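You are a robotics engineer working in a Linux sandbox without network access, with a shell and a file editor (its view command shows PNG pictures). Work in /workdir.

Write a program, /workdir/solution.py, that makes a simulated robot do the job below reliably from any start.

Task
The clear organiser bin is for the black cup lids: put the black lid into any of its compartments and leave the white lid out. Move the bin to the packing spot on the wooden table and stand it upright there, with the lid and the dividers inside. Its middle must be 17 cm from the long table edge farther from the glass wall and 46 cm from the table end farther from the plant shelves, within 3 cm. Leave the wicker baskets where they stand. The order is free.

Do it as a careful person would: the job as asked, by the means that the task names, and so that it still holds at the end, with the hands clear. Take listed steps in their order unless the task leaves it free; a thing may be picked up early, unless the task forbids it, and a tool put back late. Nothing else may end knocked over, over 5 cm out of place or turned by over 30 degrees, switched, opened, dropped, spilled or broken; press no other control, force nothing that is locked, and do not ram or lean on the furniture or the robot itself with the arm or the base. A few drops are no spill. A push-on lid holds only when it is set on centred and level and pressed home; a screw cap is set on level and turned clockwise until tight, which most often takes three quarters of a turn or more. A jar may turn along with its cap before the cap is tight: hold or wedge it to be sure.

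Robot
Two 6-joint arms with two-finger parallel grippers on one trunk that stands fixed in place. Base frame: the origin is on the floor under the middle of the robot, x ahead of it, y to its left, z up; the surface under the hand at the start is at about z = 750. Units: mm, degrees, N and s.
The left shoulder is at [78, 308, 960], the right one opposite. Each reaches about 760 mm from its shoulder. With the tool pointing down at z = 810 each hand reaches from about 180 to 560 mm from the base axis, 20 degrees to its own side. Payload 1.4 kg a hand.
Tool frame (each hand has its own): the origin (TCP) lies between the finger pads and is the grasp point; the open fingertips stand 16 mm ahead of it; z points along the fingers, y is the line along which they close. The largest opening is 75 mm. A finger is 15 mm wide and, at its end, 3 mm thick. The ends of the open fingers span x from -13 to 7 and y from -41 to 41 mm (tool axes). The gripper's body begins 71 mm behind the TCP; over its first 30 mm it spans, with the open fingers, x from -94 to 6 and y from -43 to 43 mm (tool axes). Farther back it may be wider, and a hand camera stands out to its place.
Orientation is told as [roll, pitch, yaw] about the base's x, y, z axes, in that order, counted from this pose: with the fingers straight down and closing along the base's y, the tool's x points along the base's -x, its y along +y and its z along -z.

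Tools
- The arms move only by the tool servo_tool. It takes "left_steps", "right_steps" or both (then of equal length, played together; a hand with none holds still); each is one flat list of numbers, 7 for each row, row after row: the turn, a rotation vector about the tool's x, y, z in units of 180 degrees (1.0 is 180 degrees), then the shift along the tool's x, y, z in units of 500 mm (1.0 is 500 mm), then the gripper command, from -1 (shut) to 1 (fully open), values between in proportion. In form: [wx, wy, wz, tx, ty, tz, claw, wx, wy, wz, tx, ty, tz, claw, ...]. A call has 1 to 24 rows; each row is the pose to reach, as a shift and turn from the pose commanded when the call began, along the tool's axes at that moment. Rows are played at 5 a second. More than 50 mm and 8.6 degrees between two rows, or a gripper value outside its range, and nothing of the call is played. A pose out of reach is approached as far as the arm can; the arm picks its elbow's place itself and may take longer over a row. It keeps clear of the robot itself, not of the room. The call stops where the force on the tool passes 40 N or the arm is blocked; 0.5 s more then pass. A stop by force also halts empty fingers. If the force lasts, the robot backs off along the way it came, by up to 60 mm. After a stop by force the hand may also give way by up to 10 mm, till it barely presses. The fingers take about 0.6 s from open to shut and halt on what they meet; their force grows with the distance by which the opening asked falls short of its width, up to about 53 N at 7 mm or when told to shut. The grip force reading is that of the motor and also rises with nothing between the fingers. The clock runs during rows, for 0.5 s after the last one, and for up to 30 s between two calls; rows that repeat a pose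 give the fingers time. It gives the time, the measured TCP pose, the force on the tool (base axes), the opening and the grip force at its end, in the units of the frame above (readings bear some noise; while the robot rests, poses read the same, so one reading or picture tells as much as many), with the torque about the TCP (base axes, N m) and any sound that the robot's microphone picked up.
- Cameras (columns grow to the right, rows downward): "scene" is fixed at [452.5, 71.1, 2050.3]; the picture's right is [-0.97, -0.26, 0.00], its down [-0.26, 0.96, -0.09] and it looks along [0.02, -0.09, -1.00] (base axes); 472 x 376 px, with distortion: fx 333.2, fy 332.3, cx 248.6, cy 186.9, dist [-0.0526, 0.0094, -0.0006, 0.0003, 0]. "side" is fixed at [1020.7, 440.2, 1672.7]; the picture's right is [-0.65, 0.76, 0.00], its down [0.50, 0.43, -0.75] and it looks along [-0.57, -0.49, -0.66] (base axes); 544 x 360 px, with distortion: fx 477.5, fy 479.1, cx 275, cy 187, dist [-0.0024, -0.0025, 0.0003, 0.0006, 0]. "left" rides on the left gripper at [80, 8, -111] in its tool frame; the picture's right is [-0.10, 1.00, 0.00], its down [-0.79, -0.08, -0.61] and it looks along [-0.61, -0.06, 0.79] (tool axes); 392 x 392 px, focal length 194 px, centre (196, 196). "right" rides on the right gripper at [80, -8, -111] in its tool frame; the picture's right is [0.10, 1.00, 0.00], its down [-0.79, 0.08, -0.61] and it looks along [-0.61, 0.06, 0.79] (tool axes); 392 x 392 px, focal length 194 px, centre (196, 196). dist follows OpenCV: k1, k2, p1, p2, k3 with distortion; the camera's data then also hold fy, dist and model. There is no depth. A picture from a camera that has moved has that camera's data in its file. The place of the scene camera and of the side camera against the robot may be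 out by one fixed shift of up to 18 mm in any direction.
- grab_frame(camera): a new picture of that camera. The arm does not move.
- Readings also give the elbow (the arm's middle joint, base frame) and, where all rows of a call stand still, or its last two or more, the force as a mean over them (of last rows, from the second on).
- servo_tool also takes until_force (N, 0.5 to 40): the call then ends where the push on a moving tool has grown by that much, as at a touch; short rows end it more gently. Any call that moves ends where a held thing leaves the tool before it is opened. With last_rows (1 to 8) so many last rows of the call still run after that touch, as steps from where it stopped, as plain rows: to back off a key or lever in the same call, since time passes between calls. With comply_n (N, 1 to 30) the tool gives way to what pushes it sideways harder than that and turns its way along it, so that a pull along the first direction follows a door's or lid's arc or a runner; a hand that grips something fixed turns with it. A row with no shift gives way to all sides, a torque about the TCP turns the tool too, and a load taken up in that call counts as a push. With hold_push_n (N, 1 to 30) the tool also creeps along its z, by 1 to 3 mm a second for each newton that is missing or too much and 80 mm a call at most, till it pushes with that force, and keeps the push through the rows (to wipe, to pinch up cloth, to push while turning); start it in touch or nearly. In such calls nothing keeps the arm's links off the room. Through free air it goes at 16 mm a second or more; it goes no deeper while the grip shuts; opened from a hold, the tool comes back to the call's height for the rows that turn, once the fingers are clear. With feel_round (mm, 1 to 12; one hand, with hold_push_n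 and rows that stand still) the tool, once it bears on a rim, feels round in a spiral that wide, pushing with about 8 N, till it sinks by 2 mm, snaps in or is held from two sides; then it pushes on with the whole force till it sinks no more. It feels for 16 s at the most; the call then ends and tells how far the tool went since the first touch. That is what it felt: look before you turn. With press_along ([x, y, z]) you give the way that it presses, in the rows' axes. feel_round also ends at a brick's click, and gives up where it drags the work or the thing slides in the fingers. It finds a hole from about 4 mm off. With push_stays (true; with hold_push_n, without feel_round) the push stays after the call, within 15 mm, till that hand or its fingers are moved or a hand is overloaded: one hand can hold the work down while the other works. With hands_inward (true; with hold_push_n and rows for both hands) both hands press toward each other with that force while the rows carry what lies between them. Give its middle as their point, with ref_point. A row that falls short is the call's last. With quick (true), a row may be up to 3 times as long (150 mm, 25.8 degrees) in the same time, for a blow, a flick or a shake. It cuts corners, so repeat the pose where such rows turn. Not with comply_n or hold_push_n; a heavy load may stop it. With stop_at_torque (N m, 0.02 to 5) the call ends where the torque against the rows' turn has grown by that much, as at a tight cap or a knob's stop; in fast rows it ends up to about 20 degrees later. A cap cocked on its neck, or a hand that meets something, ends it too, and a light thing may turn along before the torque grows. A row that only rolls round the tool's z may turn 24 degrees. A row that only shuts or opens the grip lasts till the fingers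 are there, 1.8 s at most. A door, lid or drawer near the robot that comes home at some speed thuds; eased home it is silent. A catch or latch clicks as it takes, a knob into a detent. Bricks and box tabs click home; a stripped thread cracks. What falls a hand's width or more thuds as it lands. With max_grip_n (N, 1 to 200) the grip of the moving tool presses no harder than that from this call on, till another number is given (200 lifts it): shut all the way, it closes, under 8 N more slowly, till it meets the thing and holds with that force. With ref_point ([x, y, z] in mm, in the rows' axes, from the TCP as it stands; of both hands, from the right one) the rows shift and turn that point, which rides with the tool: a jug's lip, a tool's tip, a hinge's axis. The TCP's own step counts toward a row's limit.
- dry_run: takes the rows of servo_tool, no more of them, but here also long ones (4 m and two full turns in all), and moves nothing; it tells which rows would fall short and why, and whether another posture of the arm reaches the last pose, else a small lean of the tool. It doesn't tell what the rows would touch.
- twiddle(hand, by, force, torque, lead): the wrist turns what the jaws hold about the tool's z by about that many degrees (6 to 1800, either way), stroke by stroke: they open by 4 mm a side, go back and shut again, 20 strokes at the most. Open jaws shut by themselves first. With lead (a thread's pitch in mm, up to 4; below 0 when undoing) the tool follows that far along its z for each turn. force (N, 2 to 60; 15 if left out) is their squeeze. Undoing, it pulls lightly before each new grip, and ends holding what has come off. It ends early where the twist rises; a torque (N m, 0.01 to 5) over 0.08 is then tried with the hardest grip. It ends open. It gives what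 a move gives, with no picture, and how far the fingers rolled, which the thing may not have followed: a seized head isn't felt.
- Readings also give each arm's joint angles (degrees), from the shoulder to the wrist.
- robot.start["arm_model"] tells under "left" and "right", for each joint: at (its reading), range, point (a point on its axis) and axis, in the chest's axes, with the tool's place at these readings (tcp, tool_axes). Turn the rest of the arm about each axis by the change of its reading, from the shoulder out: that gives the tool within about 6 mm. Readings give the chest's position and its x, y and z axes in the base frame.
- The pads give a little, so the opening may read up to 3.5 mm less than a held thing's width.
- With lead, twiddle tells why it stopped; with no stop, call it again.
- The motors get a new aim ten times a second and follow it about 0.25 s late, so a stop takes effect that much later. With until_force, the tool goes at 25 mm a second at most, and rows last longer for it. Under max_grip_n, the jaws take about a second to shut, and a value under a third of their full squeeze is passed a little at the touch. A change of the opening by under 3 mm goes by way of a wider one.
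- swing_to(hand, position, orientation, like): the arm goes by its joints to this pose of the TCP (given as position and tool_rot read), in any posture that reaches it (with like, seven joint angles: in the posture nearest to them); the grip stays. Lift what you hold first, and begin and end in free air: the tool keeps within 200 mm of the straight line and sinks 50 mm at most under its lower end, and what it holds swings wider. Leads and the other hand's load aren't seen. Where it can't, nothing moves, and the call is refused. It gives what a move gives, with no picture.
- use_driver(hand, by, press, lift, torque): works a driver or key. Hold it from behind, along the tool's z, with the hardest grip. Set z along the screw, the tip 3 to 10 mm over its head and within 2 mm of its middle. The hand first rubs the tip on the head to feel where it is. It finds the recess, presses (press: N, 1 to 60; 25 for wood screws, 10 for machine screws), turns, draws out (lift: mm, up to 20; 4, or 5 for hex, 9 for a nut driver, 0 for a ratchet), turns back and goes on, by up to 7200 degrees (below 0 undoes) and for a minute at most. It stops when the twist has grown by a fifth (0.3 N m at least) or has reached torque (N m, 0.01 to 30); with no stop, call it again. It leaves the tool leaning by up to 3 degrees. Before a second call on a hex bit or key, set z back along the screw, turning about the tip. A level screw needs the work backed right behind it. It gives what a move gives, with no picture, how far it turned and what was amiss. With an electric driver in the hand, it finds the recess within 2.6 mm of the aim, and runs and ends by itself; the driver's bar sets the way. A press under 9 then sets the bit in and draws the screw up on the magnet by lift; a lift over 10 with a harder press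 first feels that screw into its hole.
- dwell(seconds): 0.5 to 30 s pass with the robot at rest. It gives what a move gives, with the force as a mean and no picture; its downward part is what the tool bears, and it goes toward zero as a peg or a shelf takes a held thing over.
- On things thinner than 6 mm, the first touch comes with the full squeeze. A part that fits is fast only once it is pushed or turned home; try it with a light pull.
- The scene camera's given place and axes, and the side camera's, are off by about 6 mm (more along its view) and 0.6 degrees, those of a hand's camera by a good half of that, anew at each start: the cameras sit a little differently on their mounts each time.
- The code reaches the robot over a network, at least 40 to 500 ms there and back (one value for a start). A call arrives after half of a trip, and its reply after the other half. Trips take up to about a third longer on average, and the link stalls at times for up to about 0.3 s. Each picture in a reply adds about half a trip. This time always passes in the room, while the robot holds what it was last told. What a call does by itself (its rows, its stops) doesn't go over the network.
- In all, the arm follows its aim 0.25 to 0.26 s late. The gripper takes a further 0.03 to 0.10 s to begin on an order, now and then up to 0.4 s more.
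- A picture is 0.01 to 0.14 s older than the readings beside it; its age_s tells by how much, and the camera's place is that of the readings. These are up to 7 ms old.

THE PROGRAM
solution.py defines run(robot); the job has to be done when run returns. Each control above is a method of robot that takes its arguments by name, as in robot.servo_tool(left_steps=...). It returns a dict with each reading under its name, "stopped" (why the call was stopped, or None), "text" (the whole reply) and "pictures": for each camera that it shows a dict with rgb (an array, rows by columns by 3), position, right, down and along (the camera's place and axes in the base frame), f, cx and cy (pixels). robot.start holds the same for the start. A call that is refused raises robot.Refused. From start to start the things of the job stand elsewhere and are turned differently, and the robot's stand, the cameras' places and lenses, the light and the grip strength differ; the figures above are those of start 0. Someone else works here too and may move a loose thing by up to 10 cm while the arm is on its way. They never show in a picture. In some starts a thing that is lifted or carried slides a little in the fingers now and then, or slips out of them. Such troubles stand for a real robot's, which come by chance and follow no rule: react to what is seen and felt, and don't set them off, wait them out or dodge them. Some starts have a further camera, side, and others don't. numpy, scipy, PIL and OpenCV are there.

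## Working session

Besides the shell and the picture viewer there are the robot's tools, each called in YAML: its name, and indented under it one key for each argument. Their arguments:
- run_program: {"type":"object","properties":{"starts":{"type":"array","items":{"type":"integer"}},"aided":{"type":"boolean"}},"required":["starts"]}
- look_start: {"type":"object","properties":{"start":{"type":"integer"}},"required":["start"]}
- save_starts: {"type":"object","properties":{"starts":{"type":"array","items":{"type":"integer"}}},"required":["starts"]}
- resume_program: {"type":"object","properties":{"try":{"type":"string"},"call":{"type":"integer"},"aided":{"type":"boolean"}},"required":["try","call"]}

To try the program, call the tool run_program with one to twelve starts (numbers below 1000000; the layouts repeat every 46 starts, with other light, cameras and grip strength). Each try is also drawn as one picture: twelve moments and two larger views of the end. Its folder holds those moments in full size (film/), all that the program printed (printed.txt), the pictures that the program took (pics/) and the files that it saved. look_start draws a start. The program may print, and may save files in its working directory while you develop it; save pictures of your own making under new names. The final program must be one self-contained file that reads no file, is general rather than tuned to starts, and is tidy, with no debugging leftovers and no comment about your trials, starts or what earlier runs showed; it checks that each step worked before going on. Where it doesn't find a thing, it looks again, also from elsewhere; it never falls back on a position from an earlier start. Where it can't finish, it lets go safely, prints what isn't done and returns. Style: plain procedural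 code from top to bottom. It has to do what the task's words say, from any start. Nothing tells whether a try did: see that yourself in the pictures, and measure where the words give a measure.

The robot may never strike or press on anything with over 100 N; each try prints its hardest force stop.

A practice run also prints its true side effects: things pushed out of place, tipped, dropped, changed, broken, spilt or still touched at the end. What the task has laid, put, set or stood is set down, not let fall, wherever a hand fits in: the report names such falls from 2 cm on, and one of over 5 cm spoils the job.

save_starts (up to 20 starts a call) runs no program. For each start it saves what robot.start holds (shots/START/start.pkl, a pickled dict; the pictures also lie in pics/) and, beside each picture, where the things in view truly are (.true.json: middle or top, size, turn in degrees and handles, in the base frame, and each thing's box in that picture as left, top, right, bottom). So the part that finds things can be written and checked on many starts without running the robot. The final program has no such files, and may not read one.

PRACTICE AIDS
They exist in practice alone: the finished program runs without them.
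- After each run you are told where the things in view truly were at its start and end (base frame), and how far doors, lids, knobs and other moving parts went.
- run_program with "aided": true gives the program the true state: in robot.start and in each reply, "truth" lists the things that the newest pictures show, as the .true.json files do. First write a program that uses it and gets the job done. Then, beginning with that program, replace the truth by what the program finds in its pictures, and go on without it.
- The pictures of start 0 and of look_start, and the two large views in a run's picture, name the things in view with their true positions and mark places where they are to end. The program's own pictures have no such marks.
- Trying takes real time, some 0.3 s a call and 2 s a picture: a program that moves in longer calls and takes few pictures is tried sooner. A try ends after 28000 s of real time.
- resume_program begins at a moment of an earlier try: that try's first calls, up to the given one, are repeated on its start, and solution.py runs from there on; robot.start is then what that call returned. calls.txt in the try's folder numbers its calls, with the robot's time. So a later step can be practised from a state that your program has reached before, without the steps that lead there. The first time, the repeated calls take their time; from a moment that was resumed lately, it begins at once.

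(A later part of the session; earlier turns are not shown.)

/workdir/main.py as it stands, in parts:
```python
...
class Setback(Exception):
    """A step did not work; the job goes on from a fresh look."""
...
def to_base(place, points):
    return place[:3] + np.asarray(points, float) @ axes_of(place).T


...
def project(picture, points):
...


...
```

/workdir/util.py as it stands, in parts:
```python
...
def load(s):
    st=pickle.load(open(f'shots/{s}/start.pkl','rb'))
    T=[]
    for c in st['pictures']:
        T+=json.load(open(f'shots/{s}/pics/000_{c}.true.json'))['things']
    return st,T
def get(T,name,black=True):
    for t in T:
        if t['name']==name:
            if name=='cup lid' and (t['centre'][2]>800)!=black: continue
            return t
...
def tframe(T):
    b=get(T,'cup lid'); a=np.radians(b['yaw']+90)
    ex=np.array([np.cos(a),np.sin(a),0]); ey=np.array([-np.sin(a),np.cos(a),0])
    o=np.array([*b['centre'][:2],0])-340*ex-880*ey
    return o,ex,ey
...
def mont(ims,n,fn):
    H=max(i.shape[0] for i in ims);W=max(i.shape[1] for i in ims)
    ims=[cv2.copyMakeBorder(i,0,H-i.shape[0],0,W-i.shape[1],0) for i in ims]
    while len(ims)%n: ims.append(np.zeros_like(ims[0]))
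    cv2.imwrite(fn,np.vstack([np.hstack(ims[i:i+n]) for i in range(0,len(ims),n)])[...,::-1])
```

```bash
    matrix = np.array([[picture['f'], 0, picture['cx']], [0, picture.get('fy', picture['f']), picture['cy']], [0, 0, 1]])
    flat = cv2.undistortPoints(np.float64(pixels).reshape(-1, 1, 2), matrix, np.float64(picture.get('dist', [0] * 5)))
    rays = flat[:, :, 0] * picture['right'] + flat[:, :, 1] * picture['down'] + picture['along']
    return picture['position'] + rays * (z - picture['position'][2]) / np.minimum(rays[:, 2:], -1e-3)


def hand_mask(mount, opening):
    """The pixels of a hand's camera that the gripper itself covers."""
    finger = np.array([(7, 0, 17), (7, 5, 17), (-4, 0, 17), (-16, 0, 3), (-50, 0, -55), (7, 0, -72), (7, 29, -62),
                       (7, 29, -72)]) + [0, opening / 2, 0]
    body = [(x, y, z) for x in (7, -94) for y in (-52, 52) for z in (-66, -130)]
    mask = np.zeros(mount['rgb'].shape[:2], np.uint8)
    for part in (finger, finger * [1, -1, 1], body):
        cv2.fillConvexPoly(mask, cv2.convexHull(np.int32(project(mount, part))), 1)
    return cv2.dilate(mask, np.ones((7, 7))) > 0


def look(bot, camera):
    """A new picture, with the camera's place corrected and with `hidden` marking what the gripper covers."""
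    picture = bot.robot.grab_frame(camera=camera)['pictures'][camera]
    if camera == 'scene':
        return dict(picture, position=picture['position'] + bot.camera_shift[camera],
                    hidden=np.zeros(picture['rgb'].shape[:2], bool))
    if camera == 'left' and bot.opening[camera] == FULL_OPENING:
        calibrate_on_fingers(bot, picture)
    mount = dict(bot.mount[camera], position=bot.mount[camera]['position'] + bot.camera_shift[camera])
    return dict(picture, position=picture['position'] + tool_pose(bot, camera)[1] @ bot.camera_shift[camera],
                hidden=hand_mask(mount, bot.reading[camera + '_opening']))


def shade(picture, channel):
    """The logarithm of one colour, so that contrasts do not depend on the light; NaN where hidden."""
    image = np.log(cv2.GaussianBlur(picture['rgb'][..., channel].astype(np.float32), (0, 0), 0.7) + 25)
    return np.where(picture.get('hidden', False), np.float32(np.nan), image)


def sample(image, pixels):
    table = np.nan_to_num(pixels, nan=-99).astype(np.float32).reshape(-1, pixels.shape[-2], 2)
    values = cv2.remap(image, table, None, cv2.INTER_LINEAR, borderMode=cv2.BORDER_CONSTANT, borderValue=np.nan)
    return values.reshape(pixels.shape[:-1])


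def across(directions):
    return directions[..., ::-1] * [1, -1] / np.linalg.norm(directions, axis=-1, keepdims=True)


def fit_outline(outline, response, guess, spread, reaches, least):
    """Moves a model onto the edges of a picture.

    outline(values) gives the model's pixels and their normals, response(pixels, normals) tells how much the
    picture looks like the edge there, and `spread` how far each value may be from its guess. Gives the values,
    and for each point whether it lies on an edge and whether it is in view.
    """
    guess = np.array(guess, float)
    values, stiffness = guess.copy(), 1 / np.square(spread)
    for reach in reaches:
        pixels, normals = outline(values)
        offsets = np.arange(-reach, reach + 0.01, 0.25)
        strength = response(pixels[:, None] + offsets[:, None] * normals[:, None], normals[:, None])
        in_view = np.isfinite(strength[:, len(offsets) // 2])
        strength = np.nan_to_num(strength) * (1 - 0.3 * (offsets / reach) ** 2)
        found, gaps = in_view & (strength.max(1) > least), offsets[strength.argmax(1)]
        jacobian = np.nan_to_num([np.sum((outline(values + step)[0] - pixels) * normals, 1) / 0.01
                                  for step in 0.01 * np.eye(len(values))]).T
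        change = np.zeros(len(values))
        for sharpness in range(1, 7):
            weights = found / (1 + ((gaps - jacobian @ change) / max(0.5, reach / sharpness)) ** 2) ** 2 / 1.5
            change = np.linalg.solve(jacobian.T @ (weights[:, None] * jacobian) + np.diag(stiffness),
                                     jacobian.T @ (weights * gaps) + stiffness * (guess - values))
        values = values + change
    return values, found & (np.abs(gaps - jacobian @ change) < 1.2), in_view


def brightening(image):
    return lambda pixels, normals: sample(image, pixels + normals) - sample(image, pixels - normals)


def calibrate_on_fingers(bot, picture):
    """Finds where the left camera sits against its open fingertips, and keeps the clearest measurement."""
    points, directions = points_along(FINGER_OUTLINES, 1.5)

    def outline(shift):
        pixels = project(bot.mount['left'], points - shift)
        return pixels, across(project(bot.mount['left'], points - shift + directions) - pixels)

    shift, matched, _ = fit_outline(outline, brightening(shade(picture, 0)), [0, 0, 0], [5, 5, 6], (12, 8, 4, 2, 2), 0.12)
    if matched.mean() > max(bot.finger_match, 0.6):
        bot.camera_shift['left'], bot.finger_match = shift, matched.mean()


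# ---------------------------------------------------------------- finding the table

def table_border(picture):
    """Points round the table top as far as it is seen, and for each whether it is more than the picture's frame."""
    rgb = cv2.GaussianBlur(picture['rgb'].astype(np.float32), (0, 0), 1)
    warmth = rgb[..., 0] - rgb[..., 2]
    level = max(np.percentile(warmth, 92), 30)
    if warmth.max() <= level:
        raise Setback('the table is not in view')
    wood = (warmth > 0.25 * level) & (rgb[..., 0] > 0.5 * np.median(rgb[warmth > level, 0]))
    wood = cv2.morphologyEx(np.uint8(wood), cv2.MORPH_OPEN, np.ones((3, 3)))
    pixels = max(cv2.findContours(wood, cv2.RETR_EXTERNAL, cv2.CHAIN_APPROX_NONE)[0], key=cv2.contourArea)[:, 0]
    inside = np.all((pixels > 2) & (pixels < np.array(wood.shape[::-1]) - 3), 1)
    return on_level(picture, pixels, TABLE_Z), inside


def outermost_edge(points, real, azimuth):
    """The side of a border that faces away from `azimuth`: its points and the length over which it is seen."""
    depth, along = (points @ yawed(azimuth)).T[:2]
    on_edge = real & (depth < np.percentile(depth, 1) + 18)
    return points[on_edge], 20 * len(set(along[on_edge] // 20))


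def find_near_edge(picture):
    """The yaw of the table and the distance of its near edge from the robot."""
    points, real = table_border(picture)
    yaw = max(np.arange(-60, 60.5, 0.5), key=lambda azimuth: len(outermost_edge(points, real, azimuth)[0]))
    edge, length = outermost_edge(points, real, yaw)
    if length < 250:
        raise Setback('the near edge of the table is not in view')
    depth, along = (edge @ yawed(yaw)).T[:2]
    yaw -= np.degrees(np.polyfit(along, depth, 1)[0])
    return yaw, np.median(edge @ yawed(yaw)[:, 0]) - EDGE_ROUNDING


def find_right_end(picture, yaw, near):
    """Where the right end of the table lies along the table's y, or None."""
    points, real = table_border(picture)
    nearby = np.abs(points @ yawed(yaw)[:, 0] - near - 300) < 350
    if not nearby.any():
        return None
    edge, length = outermost_edge(points[nearby], real[nearby], yaw + 90)
    return np.median(edge @ yawed(yaw)[:, 1]) - EDGE_ROUNDING if length >= 160 else None


# ---------------------------------------------------------------- finding the bin

def search_bin(picture, image, around, reach, yaws):
    """The place within `reach` where the bin's straight edges best match the bright lines of the picture."""
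    step, rim = 4, 50
    ticks = step * np.arange(-reach // step - rim, reach // step + rim + 1)
    grid = np.stack(np.meshgrid(ticks, ticks, [0], indexing='ij'), -1)[:, :, 0]
    best, place = -np.inf, None
    for yaw in yaws:
        centre, score = np.r_[around[:5], around[5] + yaw], 0
        for middle, axis, length in BIN_BARS:
            view = sample(image, project(picture, to_base(centre, grid + middle)))
            line = view - (np.roll(view, 2, 1 - axis) + np.roll(view, -2, 1 - axis)) / 2
            line = cv2.blur(np.clip(np.nan_to_num(line), -0.15, 0.15), np.roll([1, length // step], axis))
            score = score + cv2.dilate(line, np.ones((3, 3)))[rim:-rim, rim:-rim] * np.sqrt(length)
        score = cv2.blur(score, (3, 3))
        if score.max() > best:
            offset = grid[rim:-rim, rim:-rim].reshape(-1, 3)[score.argmax()]
            best, place = score.max(), np.r_[to_base(centre, offset), centre[3:]]
    return place


def find_bin(picture, around, reach, turned, spread):
    """The bin's place within `reach` and `turned` degrees of `around`, or None. `spread` is the doubt in height and tilt."""
    image = shade(picture, 2)
    guess = search_bin(picture, image, around, reach, np.arange(-turned, turned + 1, 4))
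    points, directions = points_along(BIN_EDGES + [np.array(line) * [1, -1, 1] for line in BIN_EDGES], 10)
    distances = np.linalg.norm(to_base(guess, points) - picture['position'], axis=1)
    widths = np.maximum(2, 4.5 * picture['f'] / distances)[:, None, None]

    def outline(place):
        pixels = project(picture, to_base(place, points))
        return pixels, across(project(picture, to_base(place, points + directions)) - pixels)

    def bright_line(pixels, normals):
        a, b = sample(image, pixels - widths * normals), sample(image, pixels + widths * normals)
        return sample(image, pixels) - 0.75 * np.maximum(a, b) - 0.25 * np.minimum(a, b)

    place, matched, in_view = fit_outline(outline, bright_line, guess, [30, 30, spread[0], spread[1], spread[1], 5],
                                          (12, 9, 6, 4, 3, 2, 2), 0.03)
    return place if matched.sum() > max(45, 0.55 * in_view.sum()) else None


def bin_from_scene(bot, around, reach=130, turned=12):
    return find_bin(look(bot, 'scene'), np.r_[around[:2], TABLE_Z, 0, 0, around[5]], reach, turned, (4, 0.3))


def bin_from_hand(bot, hand, around):
    """The bin's place as this arm's readings have it, their errors included."""
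    place = find_bin(look(bot, hand), around, 130, 12, (15, 4))
    if place is None:
        raise Setback(f'the {hand} hand does not see the bin')
    return place


# ---------------------------------------------------------------- finding the lid

def lid_silhouette(picture, place):
    """Pixels round the lid with their outward normals."""
    angles = np.linspace(0, 2 * np.pi, 72, endpoint=False)
    rings = [np.c_[radius * np.cos(angles), radius * np.sin(angles), z + 0 * angles] for radius, z in LID_PROFILE]
    pixels = project(picture, to_base(place, rings))
    normals = across(np.roll(pixels[1], -1, 0) - np.roll(pixels[1], 1, 0))
    normals *= np.sign(np.sum(normals * (pixels[1] - pixels[1].mean(0))))
    return pixels[np.sum(pixels * normals, -1).argmax(0), np.arange(len(angles))], normals


def lid_shade(picture):
    """A picture in which the black lid is dark, with its small glints removed."""
    red = cv2.morphologyEx(picture['rgb'][..., 0], cv2.MORPH_OPEN, np.ones((3, 3)))
    return shade(dict(picture, rgb=red[..., None]), 0)


def fit_lid(picture, guess, spread, reaches=(8, 6, 4, 3, 2, 2)):
    """The lid's place near `guess`, or None."""
    place, matched, in_view = fit_outline(lambda values: lid_silhouette(picture, values), brightening(lid_shade(picture)),
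                                          guess, [*spread, spread[-1], 0.01], reaches, 0.15)
    return place if matched.sum() > max(28, 0.55 * in_view.sum()) else None


def find_lid(picture, table, heights):
    """The middle of the black lid's foot, from the best dark round patch on the table, or None."""
    rgb = cv2.GaussianBlur(picture['rgb'].astype(np.float32), (0, 0), 0.7)
    warmth = rgb[..., 0] - rgb[..., 2]
    wood = np.median(rgb[warmth >= np.percentile(warmth, 90), 0])
    dark = (rgb[..., 0] < 0.45 * wood) & (warmth < 0.08 * wood) & ~picture['hidden']
    dark = cv2.morphologyEx(np.uint8(dark), cv2.MORPH_CLOSE, np.ones((3, 3)))
    best, lid = 0.25, None
    for contour in cv2.findContours(dark, cv2.RETR_EXTERNAL, cv2.CHAIN_APPROX_NONE)[0]:
        hull = cv2.convexHull(contour)[:, 0]
        for z in heights:
            points = np.float32(on_level(picture, hull, z + LID_HEIGHT / 3)[:, :2])
            middle, radius = cv2.minEnclosingCircle(points)
            x, y, _ = to_local(table, [*middle, z])
            if -30 < x < 820 and -30 < y < 1400 and abs(radius / LID_RADIUS - 1) < 0.18:
                score = cv2.contourArea(points) / (np.pi * radius ** 2) - 3 * abs(radius / LID_RADIUS - 1)
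                if score > best:
                    best, lid = score, np.array([*middle, z, 0, 0, table[5]])
    return lid


def find_cover_edge(picture, lid):
    """How far the lid's middle lies behind the near edge of the basket's cover, and that edge's yaw; or None.

    The edge shows as the upper border of the basket's white lining.
    """
    image = shade(picture, 2)
    depths = np.arange(-20.0, 200)
    grid = np.stack(np.meshgrid(-depths, np.arange(-200, 201, 5), [-COVER_THICKNESS], indexing='ij'), -1)[:, :, 0]
    beside_lid = np.linalg.norm(grid, axis=2) > LID_RADIUS + 12
    best, edge = 8.0, None
    for yaw in lid[5] + np.arange(-12, 12.5, 1):
        view = np.where(beside_lid, sample(image, project(picture, to_base(np.r_[lid[:5], yaw], grid))), np.nan)
        score = np.clip(np.nan_to_num(view[4:] - view[:-4]), -0.7, 0.7).sum(1)
        score = np.convolve(score, [0.25, 0.5, 0.25], 'same')
        if score.max() > best:
            best, edge = score.max(), (depths[2 + score.argmax()], yaw)
    return edge


# ---------------------------------------------------------------- the table and the bin

def survey(bot):
    """Clears the view and gives the place of the table's near right corner."""
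    for hand in SIDES:
        rise(bot, hand)
    bot.table_yaw, near = find_near_edge(look(bot, 'scene'))
    for hand in SIDES:
        park(bot, hand)
    middle = np.r_[yawed(bot.table_yaw) @ [near + 350, -200, TABLE_Z], 0, 0, bot.table_yaw]
    box = find_bin(look(bot, 'scene'), middle, 450, 24, (10, 0.3))
    if box is None:
        raise Setback('the bin is not in view')
    bot.camera_shift['scene'] = bot.camera_shift['scene'] + [0, 0, TABLE_Z - box[2]]
    box[2] = TABLE_Z
    picture = look(bot, 'scene')
    yaw, near = find_near_edge(picture)
    end = find_right_end(picture, yaw, near)
    if end is None:
        end = right_end_from_hand(bot, box, yaw, near)
    return np.r_[yawed(yaw) @ [near, end, TABLE_Z], 0, 0, yaw]


def right_end_from_hand(bot, box, yaw, near):
    """Looks at the table's end together with the bin, whose known place corrects that of the hand's camera."""
    shoulder = arm_chain(bot, 'right', np.zeros(6))[1][0]
    for aside in (200, 300, 100):
        heading = to_base(box, [0, -aside, 0]) - shoulder
        azimuth = np.degrees(np.arctan2(heading[1], heading[0]))
        position = np.r_[shoulder[:2], 1100] + yawed(azimuth) @ [250, 0, 0]
        swing(bot, 'right', first_reachable(bot, 'right', [(position, tool_axes(azimuth, pitch)) for pitch in (68, 62, 56)],
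                                            'a view of the table'), 0)
        picture = look(bot, 'right')
        seen = find_bin(picture, box, 80, 8, (15, 4))
        if seen is not None:
            correction = axes_of(box) @ axes_of(seen).T
            end = find_right_end(dict(picture, position=to_base(box, to_local(seen, picture['position'])),
                                      **{name: correction @ picture[name] for name in VIEW_AXES}), yaw, near)
            if end is not None:
                return end
    raise Setback('the end of the table is not in view')


def wall_grasp(box, roll, height=0, pitch=85):
    return pose_at(box, [-122, 0, 60 + height], 0, pitch, roll)


def slide_bin(bot, box, spot):
    """Pinches the bin's low wall with the right hand and slides the bin to the spot."""
    def margin(roll):
        poses = [wall_grasp(place, roll, height) for place in (box, spot) for height in (0, 70)]
        return min(solve_arm(bot, 'right', pose)[1] for pose in poses)

    roll = max((90, -90), key=margin)
    views = [wall_grasp(box, roll, 170, pitch) for pitch in (75, 65, 55)]
    swing(bot, 'right', first_reachable(bot, 'right', views, 'the bin'), 60)
    seen = bin_from_hand(bot, 'right', box)
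    move(bot, 'right', wall_grasp(seen, roll, 70))
    closer = bin_from_hand(bot, 'right', seen)
    if np.linalg.norm(closer[:3] - seen[:3]) > 20:
        raise Setback('the bin has moved')
    move(bot, 'right', wall_grasp(closer, roll), 15)
    if not 1 < set_fingers(bot, 'right', 0) < 9:
        raise Setback("the fingers missed the bin's wall")
    for attempt in range(4):
        now = bin_from_scene(bot, box)
        if now is None and attempt > 0:
            break
        box = box if now is None else now
        if np.linalg.norm(box[:2] - spot[:2]) < 5:
            break
        position, axes = bot.aim['right'] if attempt else tool_pose(bot, 'right')
        rotation = yawed(0 if attempt else spot[5] - box[5])
        goal = np.r_[spot[:2], 0] + rotation @ (position - np.r_[box[:2], 0]), rotation @ axes
        if not reachable(bot, 'right', [goal], 0):
            raise Setback('the right hand cannot follow the bin to its spot')
        play(bot, 'right', straight(bot.aim['right'], goal, 15))
        if bot.reading['right_opening'] < 1:
            raise Setback('the bin slipped out of the fingers')
        box = spot
    let_go_of_bin(bot)


def let_go_of_bin(bot):
    play(bot, 'right', [tool_pose(bot, 'right')] * 2)
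    set_fingers(bot, 'right', 40)
    move(bot, 'right', backed(tool_pose(bot, 'right'), 60), 20)


# ---------------------------------------------------------------- the lid

def pinch_pose(lid, behind_edge, azimuth, pitch, back=0.0, below=5.0):
    """The open hand's pose with its lower fingertip under the lid's overhang, or `back` from there."""
    axes = tool_axes(azimuth, pitch, 90)
    upwards = np.cross(axes[:, 2], axes[:, 0])
    upwards *= np.sign(upwards[2])
    inset = behind_edge + 5
    depth = np.sqrt(LID_RADIUS ** 2 - (inset * np.sin(np.radians(azimuth))) ** 2) - inset * np.cos(np.radians(azimuth))
    tip = np.array([-inset, 0, -depth * np.tan(np.radians(pitch)) - below]) - back * yawed(azimuth)[:, 0]
    return pose_at(lid, tip - FINGERTIP * axes[:, 2] + FULL_OPENING / 2 * upwards - 1 * axes[:, 0], azimuth, pitch, 90)


def choose_approach(bot, lid, behind_edge):
    for azimuth, pitch in [(0, 25), (15, 25), (30, 25), (0, 35), (15, 35), (30, 35), (45, 25), (45, 35), (60, 25)]:
        pose = pinch_pose(lid, behind_edge, azimuth, pitch)
        if reachable(bot, 'left', [pose, raised(pose, 90), pinch_pose(lid, behind_edge, azimuth, pitch, 35)], 5):
            return azimuth, pitch
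    raise Setback('the left hand cannot reach under the lid')


def inspect_lid(bot, table, lid):
    """Looks at the lid from above with the left hand; gives its place, turned as the edge in front, and how far behind that it lies."""
    views = [backed(pose_at(lid, [0, 0, 0], azimuth, pitch, 90), distance)
             for pitch, distance in ((60, 160), (50, 170), (70, 150), (40, 180)) for azimuth in (0, 20, 40)]
    swing(bot, 'left', first_reachable(bot, 'left', views, 'a view of the lid'), FULL_OPENING)
    picture = look(bot, 'left')
    lid = find_lid(picture, table, lid[2] + np.arange(-60, 61, 10))
    if lid is not None:
        lid = fit_lid(picture, lid, (20, 20, 20, 3))
    if lid is None:
        raise Setback('the left hand does not see the black lid')
    edge = find_cover_edge(picture, lid)
    if edge is None:
        raise Setback("the left hand does not see the basket's edge")
    return np.r_[lid[:5], edge[1]], edge[0]


def follow_lid(bot, lid):
    """The lid's place from a new picture of the left hand."""
    now = fit_lid(look(bot, 'left'), lid, (8, 8, 8, 1.5))
    if now is None:
        raise Setback('the lid is not where it was')
    return now


def pinch_lid(bot, lid, behind_edge):
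    """Brings the lower finger under the overhang, then shuts the fingers while the hand tips the lid up."""
    azimuth, pitch = choose_approach(bot, lid, behind_edge)
    swing(bot, 'left', raised(pinch_pose(lid, behind_edge, azimuth, pitch, 35), 70))
    lid = follow_lid(bot, lid)
    move(bot, 'left', pinch_pose(lid, behind_edge, azimuth, pitch, 35), 20)
    lid = follow_lid(bot, lid)
    move(bot, 'left', pinch_pose(lid, behind_edge, azimuth, pitch, 12), 8)
    lid = follow_lid(bot, lid)
    move(bot, 'left', pinch_pose(lid, behind_edge, azimuth, pitch), 4)
    lid = follow_lid(bot, lid)
    lift = 2 * LID_RADIUS * np.sin(np.radians(pitch)) - 24
    move(bot, 'left', raised(tool_pose(bot, 'left'), lift), lift / 6, 24)
    set_fingers(bot, 'left', 0, max_grip_n=25)
    move(bot, 'left', raised(tool_pose(bot, 'left'), 40), 12)
    check_lid_held(bot)


def check_lid_held(bot):
    if not 10 < bot.reading['left_opening'] < 26:
        raise Setback('the lid is not in the fingers')


def held_lid_middle(bot):
    """Where the middle of the held lid is in the tool's axes."""
    check_lid_held(bot)
    picture = look(bot, 'left')
    image = lid_shade(picture)
    position, axes = tool_pose(bot, 'left')
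    angles = np.linspace(0, 2 * np.pi, 48, endpoint=False)
    ring = np.c_[np.cos(angles), 0 * angles, np.sin(angles)]
    best, middle = -np.inf, None
    for x in np.arange(-34, 35, 2):
        for z in np.arange(20, 62, 2):
            pixels = project(picture, position + ([x, -5, z] + LID_RADIUS * ring) @ axes.T)
            ends = pixels[[pixels[:, 1].argmin(), pixels[:, 1].argmax()]]
            outward = np.array([[0, -1], [0, 1]])[:, None] * np.array([1, 2, 3, 4])[:, None]
            score = np.nansum(sample(image, ends[:, None] + outward) - sample(image, ends[:, None] - outward))
            if score > best:
                best, middle = score, np.array([x, 0, z])
    return middle


def release_pose(box, middle, compartment, azimuth, pitch):
    """The tool's pose at which the lid stands on its lower edge in a front compartment."""
    axes = tool_axes(azimuth, pitch, 90)
    foot = np.array([-62, compartment, BIN_FLOOR + 2]) + 34 * yawed(azimuth)[:, 0]
    point = foot - axes @ (middle + [0, -LID_HEIGHT / 2, LID_RADIUS])
    return pose_at(box, point, azimuth, pitch, 90)


def put_lid_in_bin(bot, box):
    """Carries the lid over the bin, stands it in a compartment and lets it lie down."""
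    middle = held_lid_middle(bot)
    for compartment, azimuth in [(c, a) for a in (0, -15, -30) for c in (119, 0)]:
        pose = release_pose(box, middle, compartment, azimuth, 60)
        if reachable(bot, 'left', [pose, raised(pose, 100), raised(pose, 195)], 6):
            break
    else:
        raise Setback('the left hand cannot reach into the bin')
    rise(bot, 'left', 1020)
    swing(bot, 'left', raised(pose, 195))
    check_lid_held(bot)
    seen = bin_from_hand(bot, 'left', box)
    move(bot, 'left', raised(release_pose(seen, middle, compartment, azimuth, 60), 95), 25)
    middle = held_lid_middle(bot)
    seen = bin_from_hand(bot, 'left', seen)
    move(bot, 'left', raised(release_pose(seen, middle, compartment, azimuth, 60), 15), 15)
    move(bot, 'left', release_pose(seen, middle, compartment, azimuth, 60), 5)
    set_fingers(bot, 'left', 34)
    move(bot, 'left', backed(tool_pose(bot, 'left'), 36), 5)
    move(bot, 'left', raised(backed(tool_pose(bot, 'left'), 20), 50), 20)


# ---------------------------------------------------------------- the job

def run(robot):
    bot = connect(robot)
    calibrate_on_fingers(bot, robot.start['pictures']['left'])
    table = survey(bot)
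    spot = np.r_[to_base(table, SPOT), table[3:]]
    for _ in range(6):
        try:
            for hand in SIDES:
                park(bot, hand)
            picture = look(bot, 'scene')
            box = find_bin(picture, np.r_[to_base(table, [300, 420, 0]), table[3:]], 380, 24, (4, 0.3))
            lid = find_lid(picture, table, TABLE_Z + np.arange(0, 121, 10))
            if box is None:
                raise Setback('the bin is not in view')
            if np.linalg.norm(box[:2] - spot[:2]) > 12:
                slide_bin(bot, box, spot)
                continue
            if lid is None:
                raise Setback('the black lid is not in view')
            if np.all(np.abs(to_local(box, lid[:3])[:2]) < [115, 185]):
                print('Done: the bin stands on its spot with the black lid in it.')
                return
            lid, behind_edge = inspect_lid(bot, table, lid)
            if behind_edge > 36:
                print('The lid does not overhang.')
                return
            pinch_lid(bot, lid, behind_edge)
            put_lid_in_bin(bot, box)
        except Setback as setback:
            print('Setback:', setback)
            if bot.opening['right'] == 0:
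                let_go_of_bin(bot)
    print('Not done.')
E
cat > tail.py <<'E'


# ======== development wrapper ========
import pickle, time, sys
np.set_printoptions(linewidth=220, suppress=True, precision=1)
D = SimpleNamespace(n=0, truth={}, bot=None, depth=0)
class Spy:
    def __init__(s, r): s.r = r; s.start = r.start; s.Refused = r.Refused; s.note(r.start)
    def note(s, rep):
        for t in rep.get('truth', []):
            k = t['name']
            if k == 'cup lid':
                if 'white' not in D.truth and t['centre'][2] < 800 or 'white' in D.truth and np.linalg.norm(np.array(t['centre']) - D.truth['white']['centre']) < 3: k = 'white'
                else: k = 'black'
            if k in ('black', 'clear organiser bin', 'large basket lid', 'large lidded basket'):
                o = D.truth.get(k)
                if o is None or np.linalg.norm(np.array(o['centre']) - t['centre']) > 1.5 or abs(o['tilt'] - t['tilt']) > 1: print('      TRUE', k, t['centre'], 'yaw', t['yaw'], 'tilt', t['tilt'], t.get('foot_top_z'))
                else: continue
            D.truth[k] = t
    def servo_tool(s, **kw):
        rep = s.r.servo_tool(**kw); D.n += 1; h = 'left' if 'left_steps' in kw else 'right'
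        print('%3d' % D.n, '%.0fs' % rep['time'], sys._getframe(2).f_code.co_name, h, len(kw[h + '_steps']) // 7, 'p', rep[h + '_position'], 'F', rep[h + '_wrist_force'], 'open', rep[h + '_opening'], rep[h + '_grasp_force'], 'q', np.round(np.array(rep[h + '_joint angles'])[JOINTS]).astype(int), rep['stopped'] or '', rep.get('sound') or '')
        return rep
    def grab_frame(s, camera):
        rep = s.r.grab_frame(camera=camera); D.n += 1; s.note(rep); D.rep = rep
        return rep
    def __getattr__(s, k): return getattr(s.r, k)
def _wrap(name, show):
    f = globals()[name]
    def g(*a, **k):
        r = f(*a, **k); show(r, a); return r
    globals()[name] = g
def _look(r, a):
    bot = a[0]; pickle.dump(dict(pic=r, cam=a[1], reading={k: v for k, v in bot.reading.items() if k != 'pictures'}, truth=dict(D.truth), mount={h: dict(m, rgb=np.zeros((392, 392, 0))) for h, m in bot.mount.items()}, shift=bot.camera_shift), open('g%03d_%s.pkl' % (D.n, a[1]), 'wb'))
def _say(name): return lambda r, a: print('    %d' % D.n, name, r)
def _moved(r, a):
    p = tool_pose(a[0], a[1]); print('        err', p[0] - a[2][0], turn_vector(p[1] @ a[2][1].T))
def _cal(r, a): print('    shift', a[0].camera_shift['left'], round(a[0].finger_match, 2))
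_wrap('look', _look); _wrap('move', _moved); _wrap('swing', _moved); _wrap('calibrate_on_fingers', _cal)
for _n in ('find_bin', 'fit_lid', 'find_lid', 'find_cover_edge', 'find_near_edge', 'find_right_end', 'survey', 'choose_approach', 'held_lid_middle'): _wrap(_n, _say(_n))
_run = run
def run(robot):
    _run(Spy(robot))
E
cat > mk.sh <<'E'
#!/bin/bash
cat main.py tail.py "$@" > solution.py
E
cat > t22.py <<'E'
exec(open('main.py').read())
from util import load,get,tframe
np.set_printoptions(linewidth=220, suppress=True, precision=1)
for s in list(range(38))+[39]:
    st,T=load(s); b=get(T,'clear organiser bin'); az=b['yaw']+90; o,ex,ey=tframe(T)
    p=dict(st['pictures']['scene']); p['hidden']=np.zeros(p['rgb'].shape[:2],bool)
    yaw,near=find_near_edge(p)
    middle = np.r_[yawed(yaw) @ [near + 350, -200, TABLE_Z], 0, 0, yaw]
    box=find_bin(p,middle,450,24,(10,.3))
    if box is None: print(s,'NO BIN'); continue
    p['position']=p['position']+[0,0,750-box[2]]; box[2]=750
    yaw,near=find_near_edge(p); end=find_right_end(p,yaw,near)
    table=np.r_[yawed(yaw)@[near,end or o@ey,750],0,0,yaw]
    lid=find_lid(p,table,750+np.arange(0,121,10))
    tb=np.array([(b['centre']-o)@ex,(b['centre']-o)@ey])
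    print(s,round(yaw-az,1),end is not None,to_local(table,box[:3])[:2]-tb,None if lid is None else lid[:3]-get(T,'cup lid')['centre']+[0,0,10])
E
time python3 t22.py
```

```text
0 0.1 True [-2.7 -3.6] [  5.1  -8.6 -13. ]
1 0.2 True [ 4.9 -3.8] [  3.2 -28.8  17. ]
2 0.4 True [ 1.6 -6.5] [ 1.1  4.5 17. ]
3 -0.1 False [ 2.2 -1.9] [-25.5  -6.4  17. ]
4 0.3 True [-0.5 -6.8] [  6.4 -10.8   7. ]
5 -0.2 True [ 3. -5.] [-8.4 -0.9  7. ]
6 -0.1 True [ 7.2 -3.1] None
7 0.0 False [-1.8 -2.1] [  0.5 -11.4  17. ]
8 -0.4 True [ 2.  -6.1] [-20.4  14.2  17. ]
9 0.8 True [ 1.3 -7.6] [-33.6   5.3  -3. ]Traceback (most recent call last):
  File "/workdir/t22.py", line 7, in <module>
    yaw,near=find_near_edge(p)
             ~~~~~~~~~~~~~~^^^
  File "<string>", line 385, in find_near_edge
Setback: the near edge of the table is not in view

real	0m25.138s
user	0m19.429s
sys	0m6.751s
```

```bash
cd /workdir && cat > t23.py <<'E'
exec(open('main.py').read())
from util import load,get,tframe
np.set_printoptions(linewidth=220, suppress=True, precision=1)
for s in list(range(38))+[39]:
    st,T=load(s); b=get(T,'clear organiser bin'); az=b['yaw']+90; o,ex,ey=tframe(T)
    p=dict(st['pictures']['scene'])
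    points,real=table_border(p)
    def vis(P):
        uv=project(p,P); return int(np.sum(np.all((uv>3)&(uv<[469,373]),1))*10)
    t=np.arange(0,1500,10)[:,None]
    yaw = max(np.arange(-60, 60.5, 0.5), key=lambda azimuth: len(outermost_edge(points, real, azimuth)[0]))
    print(s,'yaw',yaw-az,'len',[outermost_edge(points,real,az+k)[1] for k in(0,90,180)],'in frame',vis(o+t*ey+[0,0,750]),vis(o+t[:86]*ex+[0,0,750]), 'goal bin', vis(to_base(np.r_[o+170*ex+460*ey+[0,0,750],0,0,az],[(123,196,176),(123,-196,176),(-123,172,74),(-123,-172,74)]))//10,'lid',vis(to_base(np.r_[o+340*ex+880*ey+[0,0,863],0,0,az],[(150,0,0),(0,150,0),(-150,0,0),(0,-150,0)]))//10, p['position'].round(), round(p['f']))
E
python3 t23.py
```

```text
0 yaw 0.5 len [1040, 880, 1500] in frame 1220 860 goal bin 4 lid 4 [ 452.   71. 2050.] 333
1 yaw -0.5 len [760, 860, 640] in frame 1300 860 goal bin 4 lid 4 [ 217. -133. 1939.] 416
2 yaw -0.5 len [880, 300, 520] in frame 1130 210 goal bin 4 lid 4 [ 220.   28. 1896.] 466
3 yaw 0.0 len [940, 20, 0] in frame 1050 0 goal bin 4 lid 4 [ 285.  -64. 1876.] 501
4 yaw 1.0 len [980, 560, 240] in frame 1200 570 goal bin 4 lid 4 [ 234.  -97. 1946.] 450
5 yaw -1.0 len [840, 280, 400] in frame 820 270 goal bin 4 lid 4 [ 169.   90. 1819.] 501
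6 yaw -2.0 len [440, 180, 960] in frame 970 160 goal bin 4 lid 4 [ 274. -207. 1892.] 480
7 yaw 0.0 len [1200, 140, 600] in frame 1320 140 goal bin 4 lid 4 [ 587. -318. 1848.] 378
8 yaw 0.0 len [1020, 840, 1260] in frame 1170 670 goal bin 4 lid 4 [ 202.  -64. 1956.] 478
9 yaw 1.0 len [960, 680, 160] in frame 1340 860 goal bin 4 lid 4 [ 251.   98. 1999.] 381
10 yaw -6.5 len [120, 260, 620] in frame 1230 210 goal bin 4 lid 4 [ 246. -163. 1836.] 416
11 yaw 0.5 len [880, 860, 1120] in frame 1040 860 goal bin 4 lid 4 [ 288.  132. 1964.] 364
12 yaw 0.5 len [800, 460, 720] in frame 1000 520 goal bin 4 lid 4 [ 270.   91. 1913.] 422
13 yaw -0.5 len [920, 20, 0] in frame 1020 0 goal bin 4 lid 4 [ 182.  -23. 1836.] 501
14 yaw -0.5 len [880, 20, 1300] in frame 1100 60 goal bin 4 lid 4 [ 122.  -75. 1910.] 486
15 yaw -0.5 len [1220, 680, 1300] in frame 1500 640 goal bin 4 lid 4 [ 639. -298. 1938.] 295
16 yaw 0.0 len [1080, 720, 1000] in frame 1140 720 goal bin 4 lid 4 [ 386.  -38. 2012.] 388
17 yaw 0.0 len [1000, 660, 140] in frame 1250 660 goal bin 4 lid 3 [ 660.   61. 1860.] 371
18 yaw 0.5 len [1000, 860, 1080] in frame 1170 860 goal bin 4 lid 4 [ 458.  -12. 1978.] 379
19 yaw 0.5 len [1000, 600, 0] in frame 1210 580 goal bin 4 lid 4 [ 690. -140. 1943.] 458
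20 yaw -0.5 len [900, 20, 0] in frame 1080 0 goal bin 4 lid 4 [ 183. -109. 1910.] 501
21 yaw 1.5 len [880, 700, 960] in frame 1090 860 goal bin 4 lid 3 [ 454.  207. 1954.] 405
22 yaw 2.0 len [680, 540, 640] in frame 840 470 goal bin 4 lid 4 [ 249.   62. 1934.] 478
23 yaw 0.0 len [1160, 400, 1020] in frame 1360 230 goal bin 4 lid 4 [ 387. -426. 1911.] 394
24 yaw -0.5 len [1260, 320, 440] in frame 1420 310 goal bin 4 lid 4 [ 572. -324. 1853.] 363
25 yaw 1.0 len [880, 620, 140] in frame 1180 610 goal bin 4 lid 2 [ 633.  148. 1896.] 471
26 yaw 0.0 len [760, 0, 0] in frame 940 0 goal bin 4 lid 3 [ 437.  104. 1884.] 460
27 yaw 0.0 len [1080, 380, 460] in frame 1310 390 goal bin 4 lid 4 [ 448.  -95. 1935.] 409
28 yaw -0.5 len [840, 20, 1260] in frame 1060 0 goal bin 4 lid 4 [ 142.  -39. 1870.] 487
29 yaw 6.5 len [220, 460, 1240] in frame 1130 860 goal bin 4 lid 4 [ 119.  286. 1972.] 333
30 yaw -0.5 len [960, 680, 1300] in frame 1240 680 goal bin 4 lid 4 [ 239.   18. 1936.] 443
31 yaw 0.0 len [820, 400, 240] in frame 1300 850 goal bin 4 lid 4 [ 278. -143. 2010.] 429
32 yaw 0.5 len [680, 580, 560] in frame 1050 570 goal bin 4 lid 4 [ 156.  109. 1958.] 453
33 yaw -0.5 len [780, 500, 1180] in frame 1330 860 goal bin 4 lid 4 [ 231. -285. 2019.] 386
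34 yaw -1.0 len [860, 560, 1240] in frame 1330 860 goal bin 4 lid 4 [ 254. -254. 2028.] 379
35 yaw -0.5 len [980, 420, 380] in frame 1210 400 goal bin 4 lid 4 [ 263. -133. 1939.] 446
36 yaw 0.0 len [900, 140, 0] in frame 1180 180 goal bin 4 lid 4 [ 205.  -80. 1893.] 455
37 yaw 0.0 len [940, 620, 980] in frame 1020 860 goal bin 4 lid 3 [ 321.  302. 1979.] 398
39 yaw 0.0 len [1060, 340, 480] in frame 1220 300 goal bin 4 lid 4 [ 245. -163. 1883.] 430
```

```bash
cd /workdir && cat > t24.py <<'E'
exec(open('main.py').read())
from util import load,get,tframe,mont
ims=[]
for s in (10,29,6,22,31,21):
    st,T=load(s); p=st['pictures']['scene']; points,real=table_border(p); im=p['rgb'].copy()
    for u,v in project(p,points): im[min(375,max(0,int(round(v)))),min(471,max(0,int(round(u))))]=(0,255,0)
    ims.append(cv2.resize(im,None,fx=1.3,fy=1.3))
mont(ims,3,'v/a.png')
E
python3 t24.py
```

```text
(no output)
```

View /workdir/v/a.png

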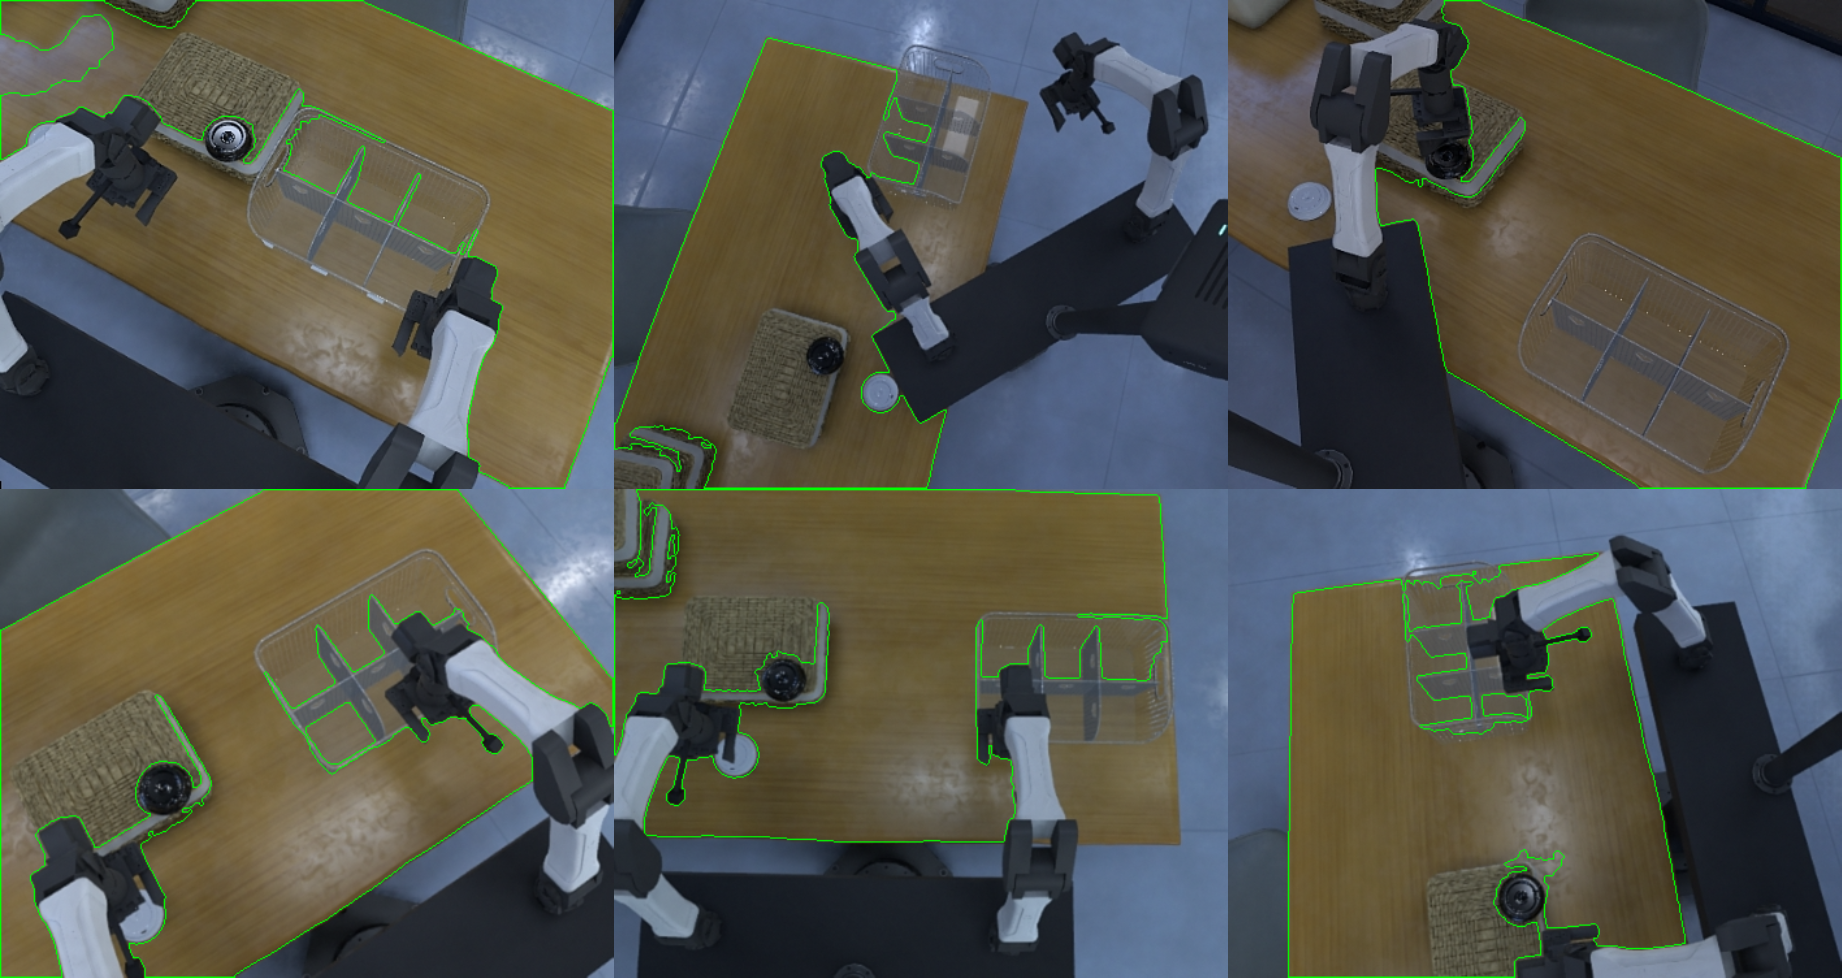

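```bash
cd /workdir && python3 - <<'E'
s=open('main.py').read()
old="    pixels = max(cv2.findContours(wood, cv2.RETR_EXTERNAL, cv2.CHAIN_APPROX_NONE)[0], key=cv2.contourArea)[:, 0]\n"
new="""    patches = [contour[:, 0] for contour in cv2.findContours(wood, cv2.RETR_EXTERNAL, cv2.CHAIN_APPROX_NONE)[0]
               if cv2.contourArea(contour) > 900]
    if not patches:
        raise Setback('the table is not in view')
    pixels = np.vstack(patches)
"""
assert old in s
s=s.replace(old,new)
old="""    level = max(np.percentile(warmth, 92), 30)
    if warmth.max() <= level:
        raise Setback('the table is not in view')
    wood = (warmth > 0.25 * level) & (rgb[..., 0] > 0.5 * np.median(rgb[warmth > level, 0]))
"""
new="""    level = np.percentile(warmth, 92)
    wood = (warmth > max(0.25 * level, 8)) & (rgb[..., 0] > 0.5 * np.median(rgb[warmth >= level, 0]))
"""
assert old in s
s=s.replace(old,new)
open('main.py','w').write(s)
E
python3 t22.py; ./mk.sh
```

```text
0 0.1 True [-2.7 -3.6] [  5.1  -8.6 -13. ]
1 0.2 True [ 5.  -3.7] [  3.2 -28.7  17. ]
2 0.4 True [ 1.6 -6.5] [ 1.1  4.5 17. ]
3 -0.1 False [ 2.2 -1.9] [-25.5  -6.4  17. ]
4 0.3 True [-0.5 -6.8] [  6.4 -10.8   7. ]
5 -0.2 True [ 3. -5.] [-8.4 -0.9  7. ]
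6 0.2 True [ 7.  -2.9] None
7 0.0 False [-1.8 -2.1] [  0.5 -11.4  17. ]
8 -0.4 True [ 2.  -6.1] [-20.4  14.2  17. ]
9 0.8 True [ 1.3 -7.6] [-33.6   5.3  -3. ]
10 -0.2 True [ 3.  -2.6] [-27.5   3.8   7. ]
11 0.2 True [ -2.7 -10.2] [ 7.3 22.3 17. ]
12 0.3 True [ 2.8 -6.2] None
13 -0.3 False [ 2.4 -5.5] [  8.3 -12.5   7. ]
14 -0.7 False [  4.2 -11.1] [  9.9 -11.8 -33. ]
15 -0.5 True [-1.4 -4.8] [ 9.8  1.2 17. ]
16 -0.1 True [ 0.8 -3.8] [ 2.7 -6.1  7. ]
17 -0.2 True [-4.  -5.8] [ 15.5 -18.7  17. ]
18 -0.0 True [-2.6 -3.7] [ -7.1 -10.4  -3. ]
19 0.1 True [-1.5 -3.7] [  2.1 -13.4  17. ]
20 -0.6 False [  1. -11.] [ -0.2 -17.3  -3. ]
21 0.8 True [-2.9 -6.1] [-11.5   1.5  17. ]
22 1.4 True [ 0.7 -5. ] [-5.  21.7 17. ]
23 0.1 True [ 0.1 -5.9] [ 2.6 18.5 17. ]
24 -0.3 True [-1.9  0.3] [-17.1 -18.4  17. ]
25 0.3 True [-3.2 -5.5] [  3.7 -22.9  17. ]
26 -0.0 False [-0.3  3.2] [ 0.2  1.1 17. ]
27 -0.2 True [ 0.2 -0.4] [  4.  -23.4  17. ]
28 -0.7 False [2.6 4.7] [-2.5 -7.3 17. ]
29 0.0 True [-2.  -7.1] [21.3 -1.7 17. ]
30 -0.5 True [ 2.  -4.2] [ -3.3 -11.2  17. ]
31 0.3 True [ 2.2 -7.3] [-16.2  12.6  17. ]
32 -0.0 True [ 1.9 -1.7] [  2.6 -14.   -3. ]
33 0.3 True [ 1.8 -6. ] [-6.4 11.1 17. ]
34 -0.2 True [ 2.2 -6.5] [-3.2 -4.   7. ]
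35 -0.6 True [ 1.1 -2.6] None
36 -0.4 False [ 1.7 -5.6] None
37 0.1 True [ -3.5 -13.6] [ 6.8 -4.1 17. ]
39 -0.1 True [ 1.6 -0.4] [  3.3 -10.2  17. ]
```

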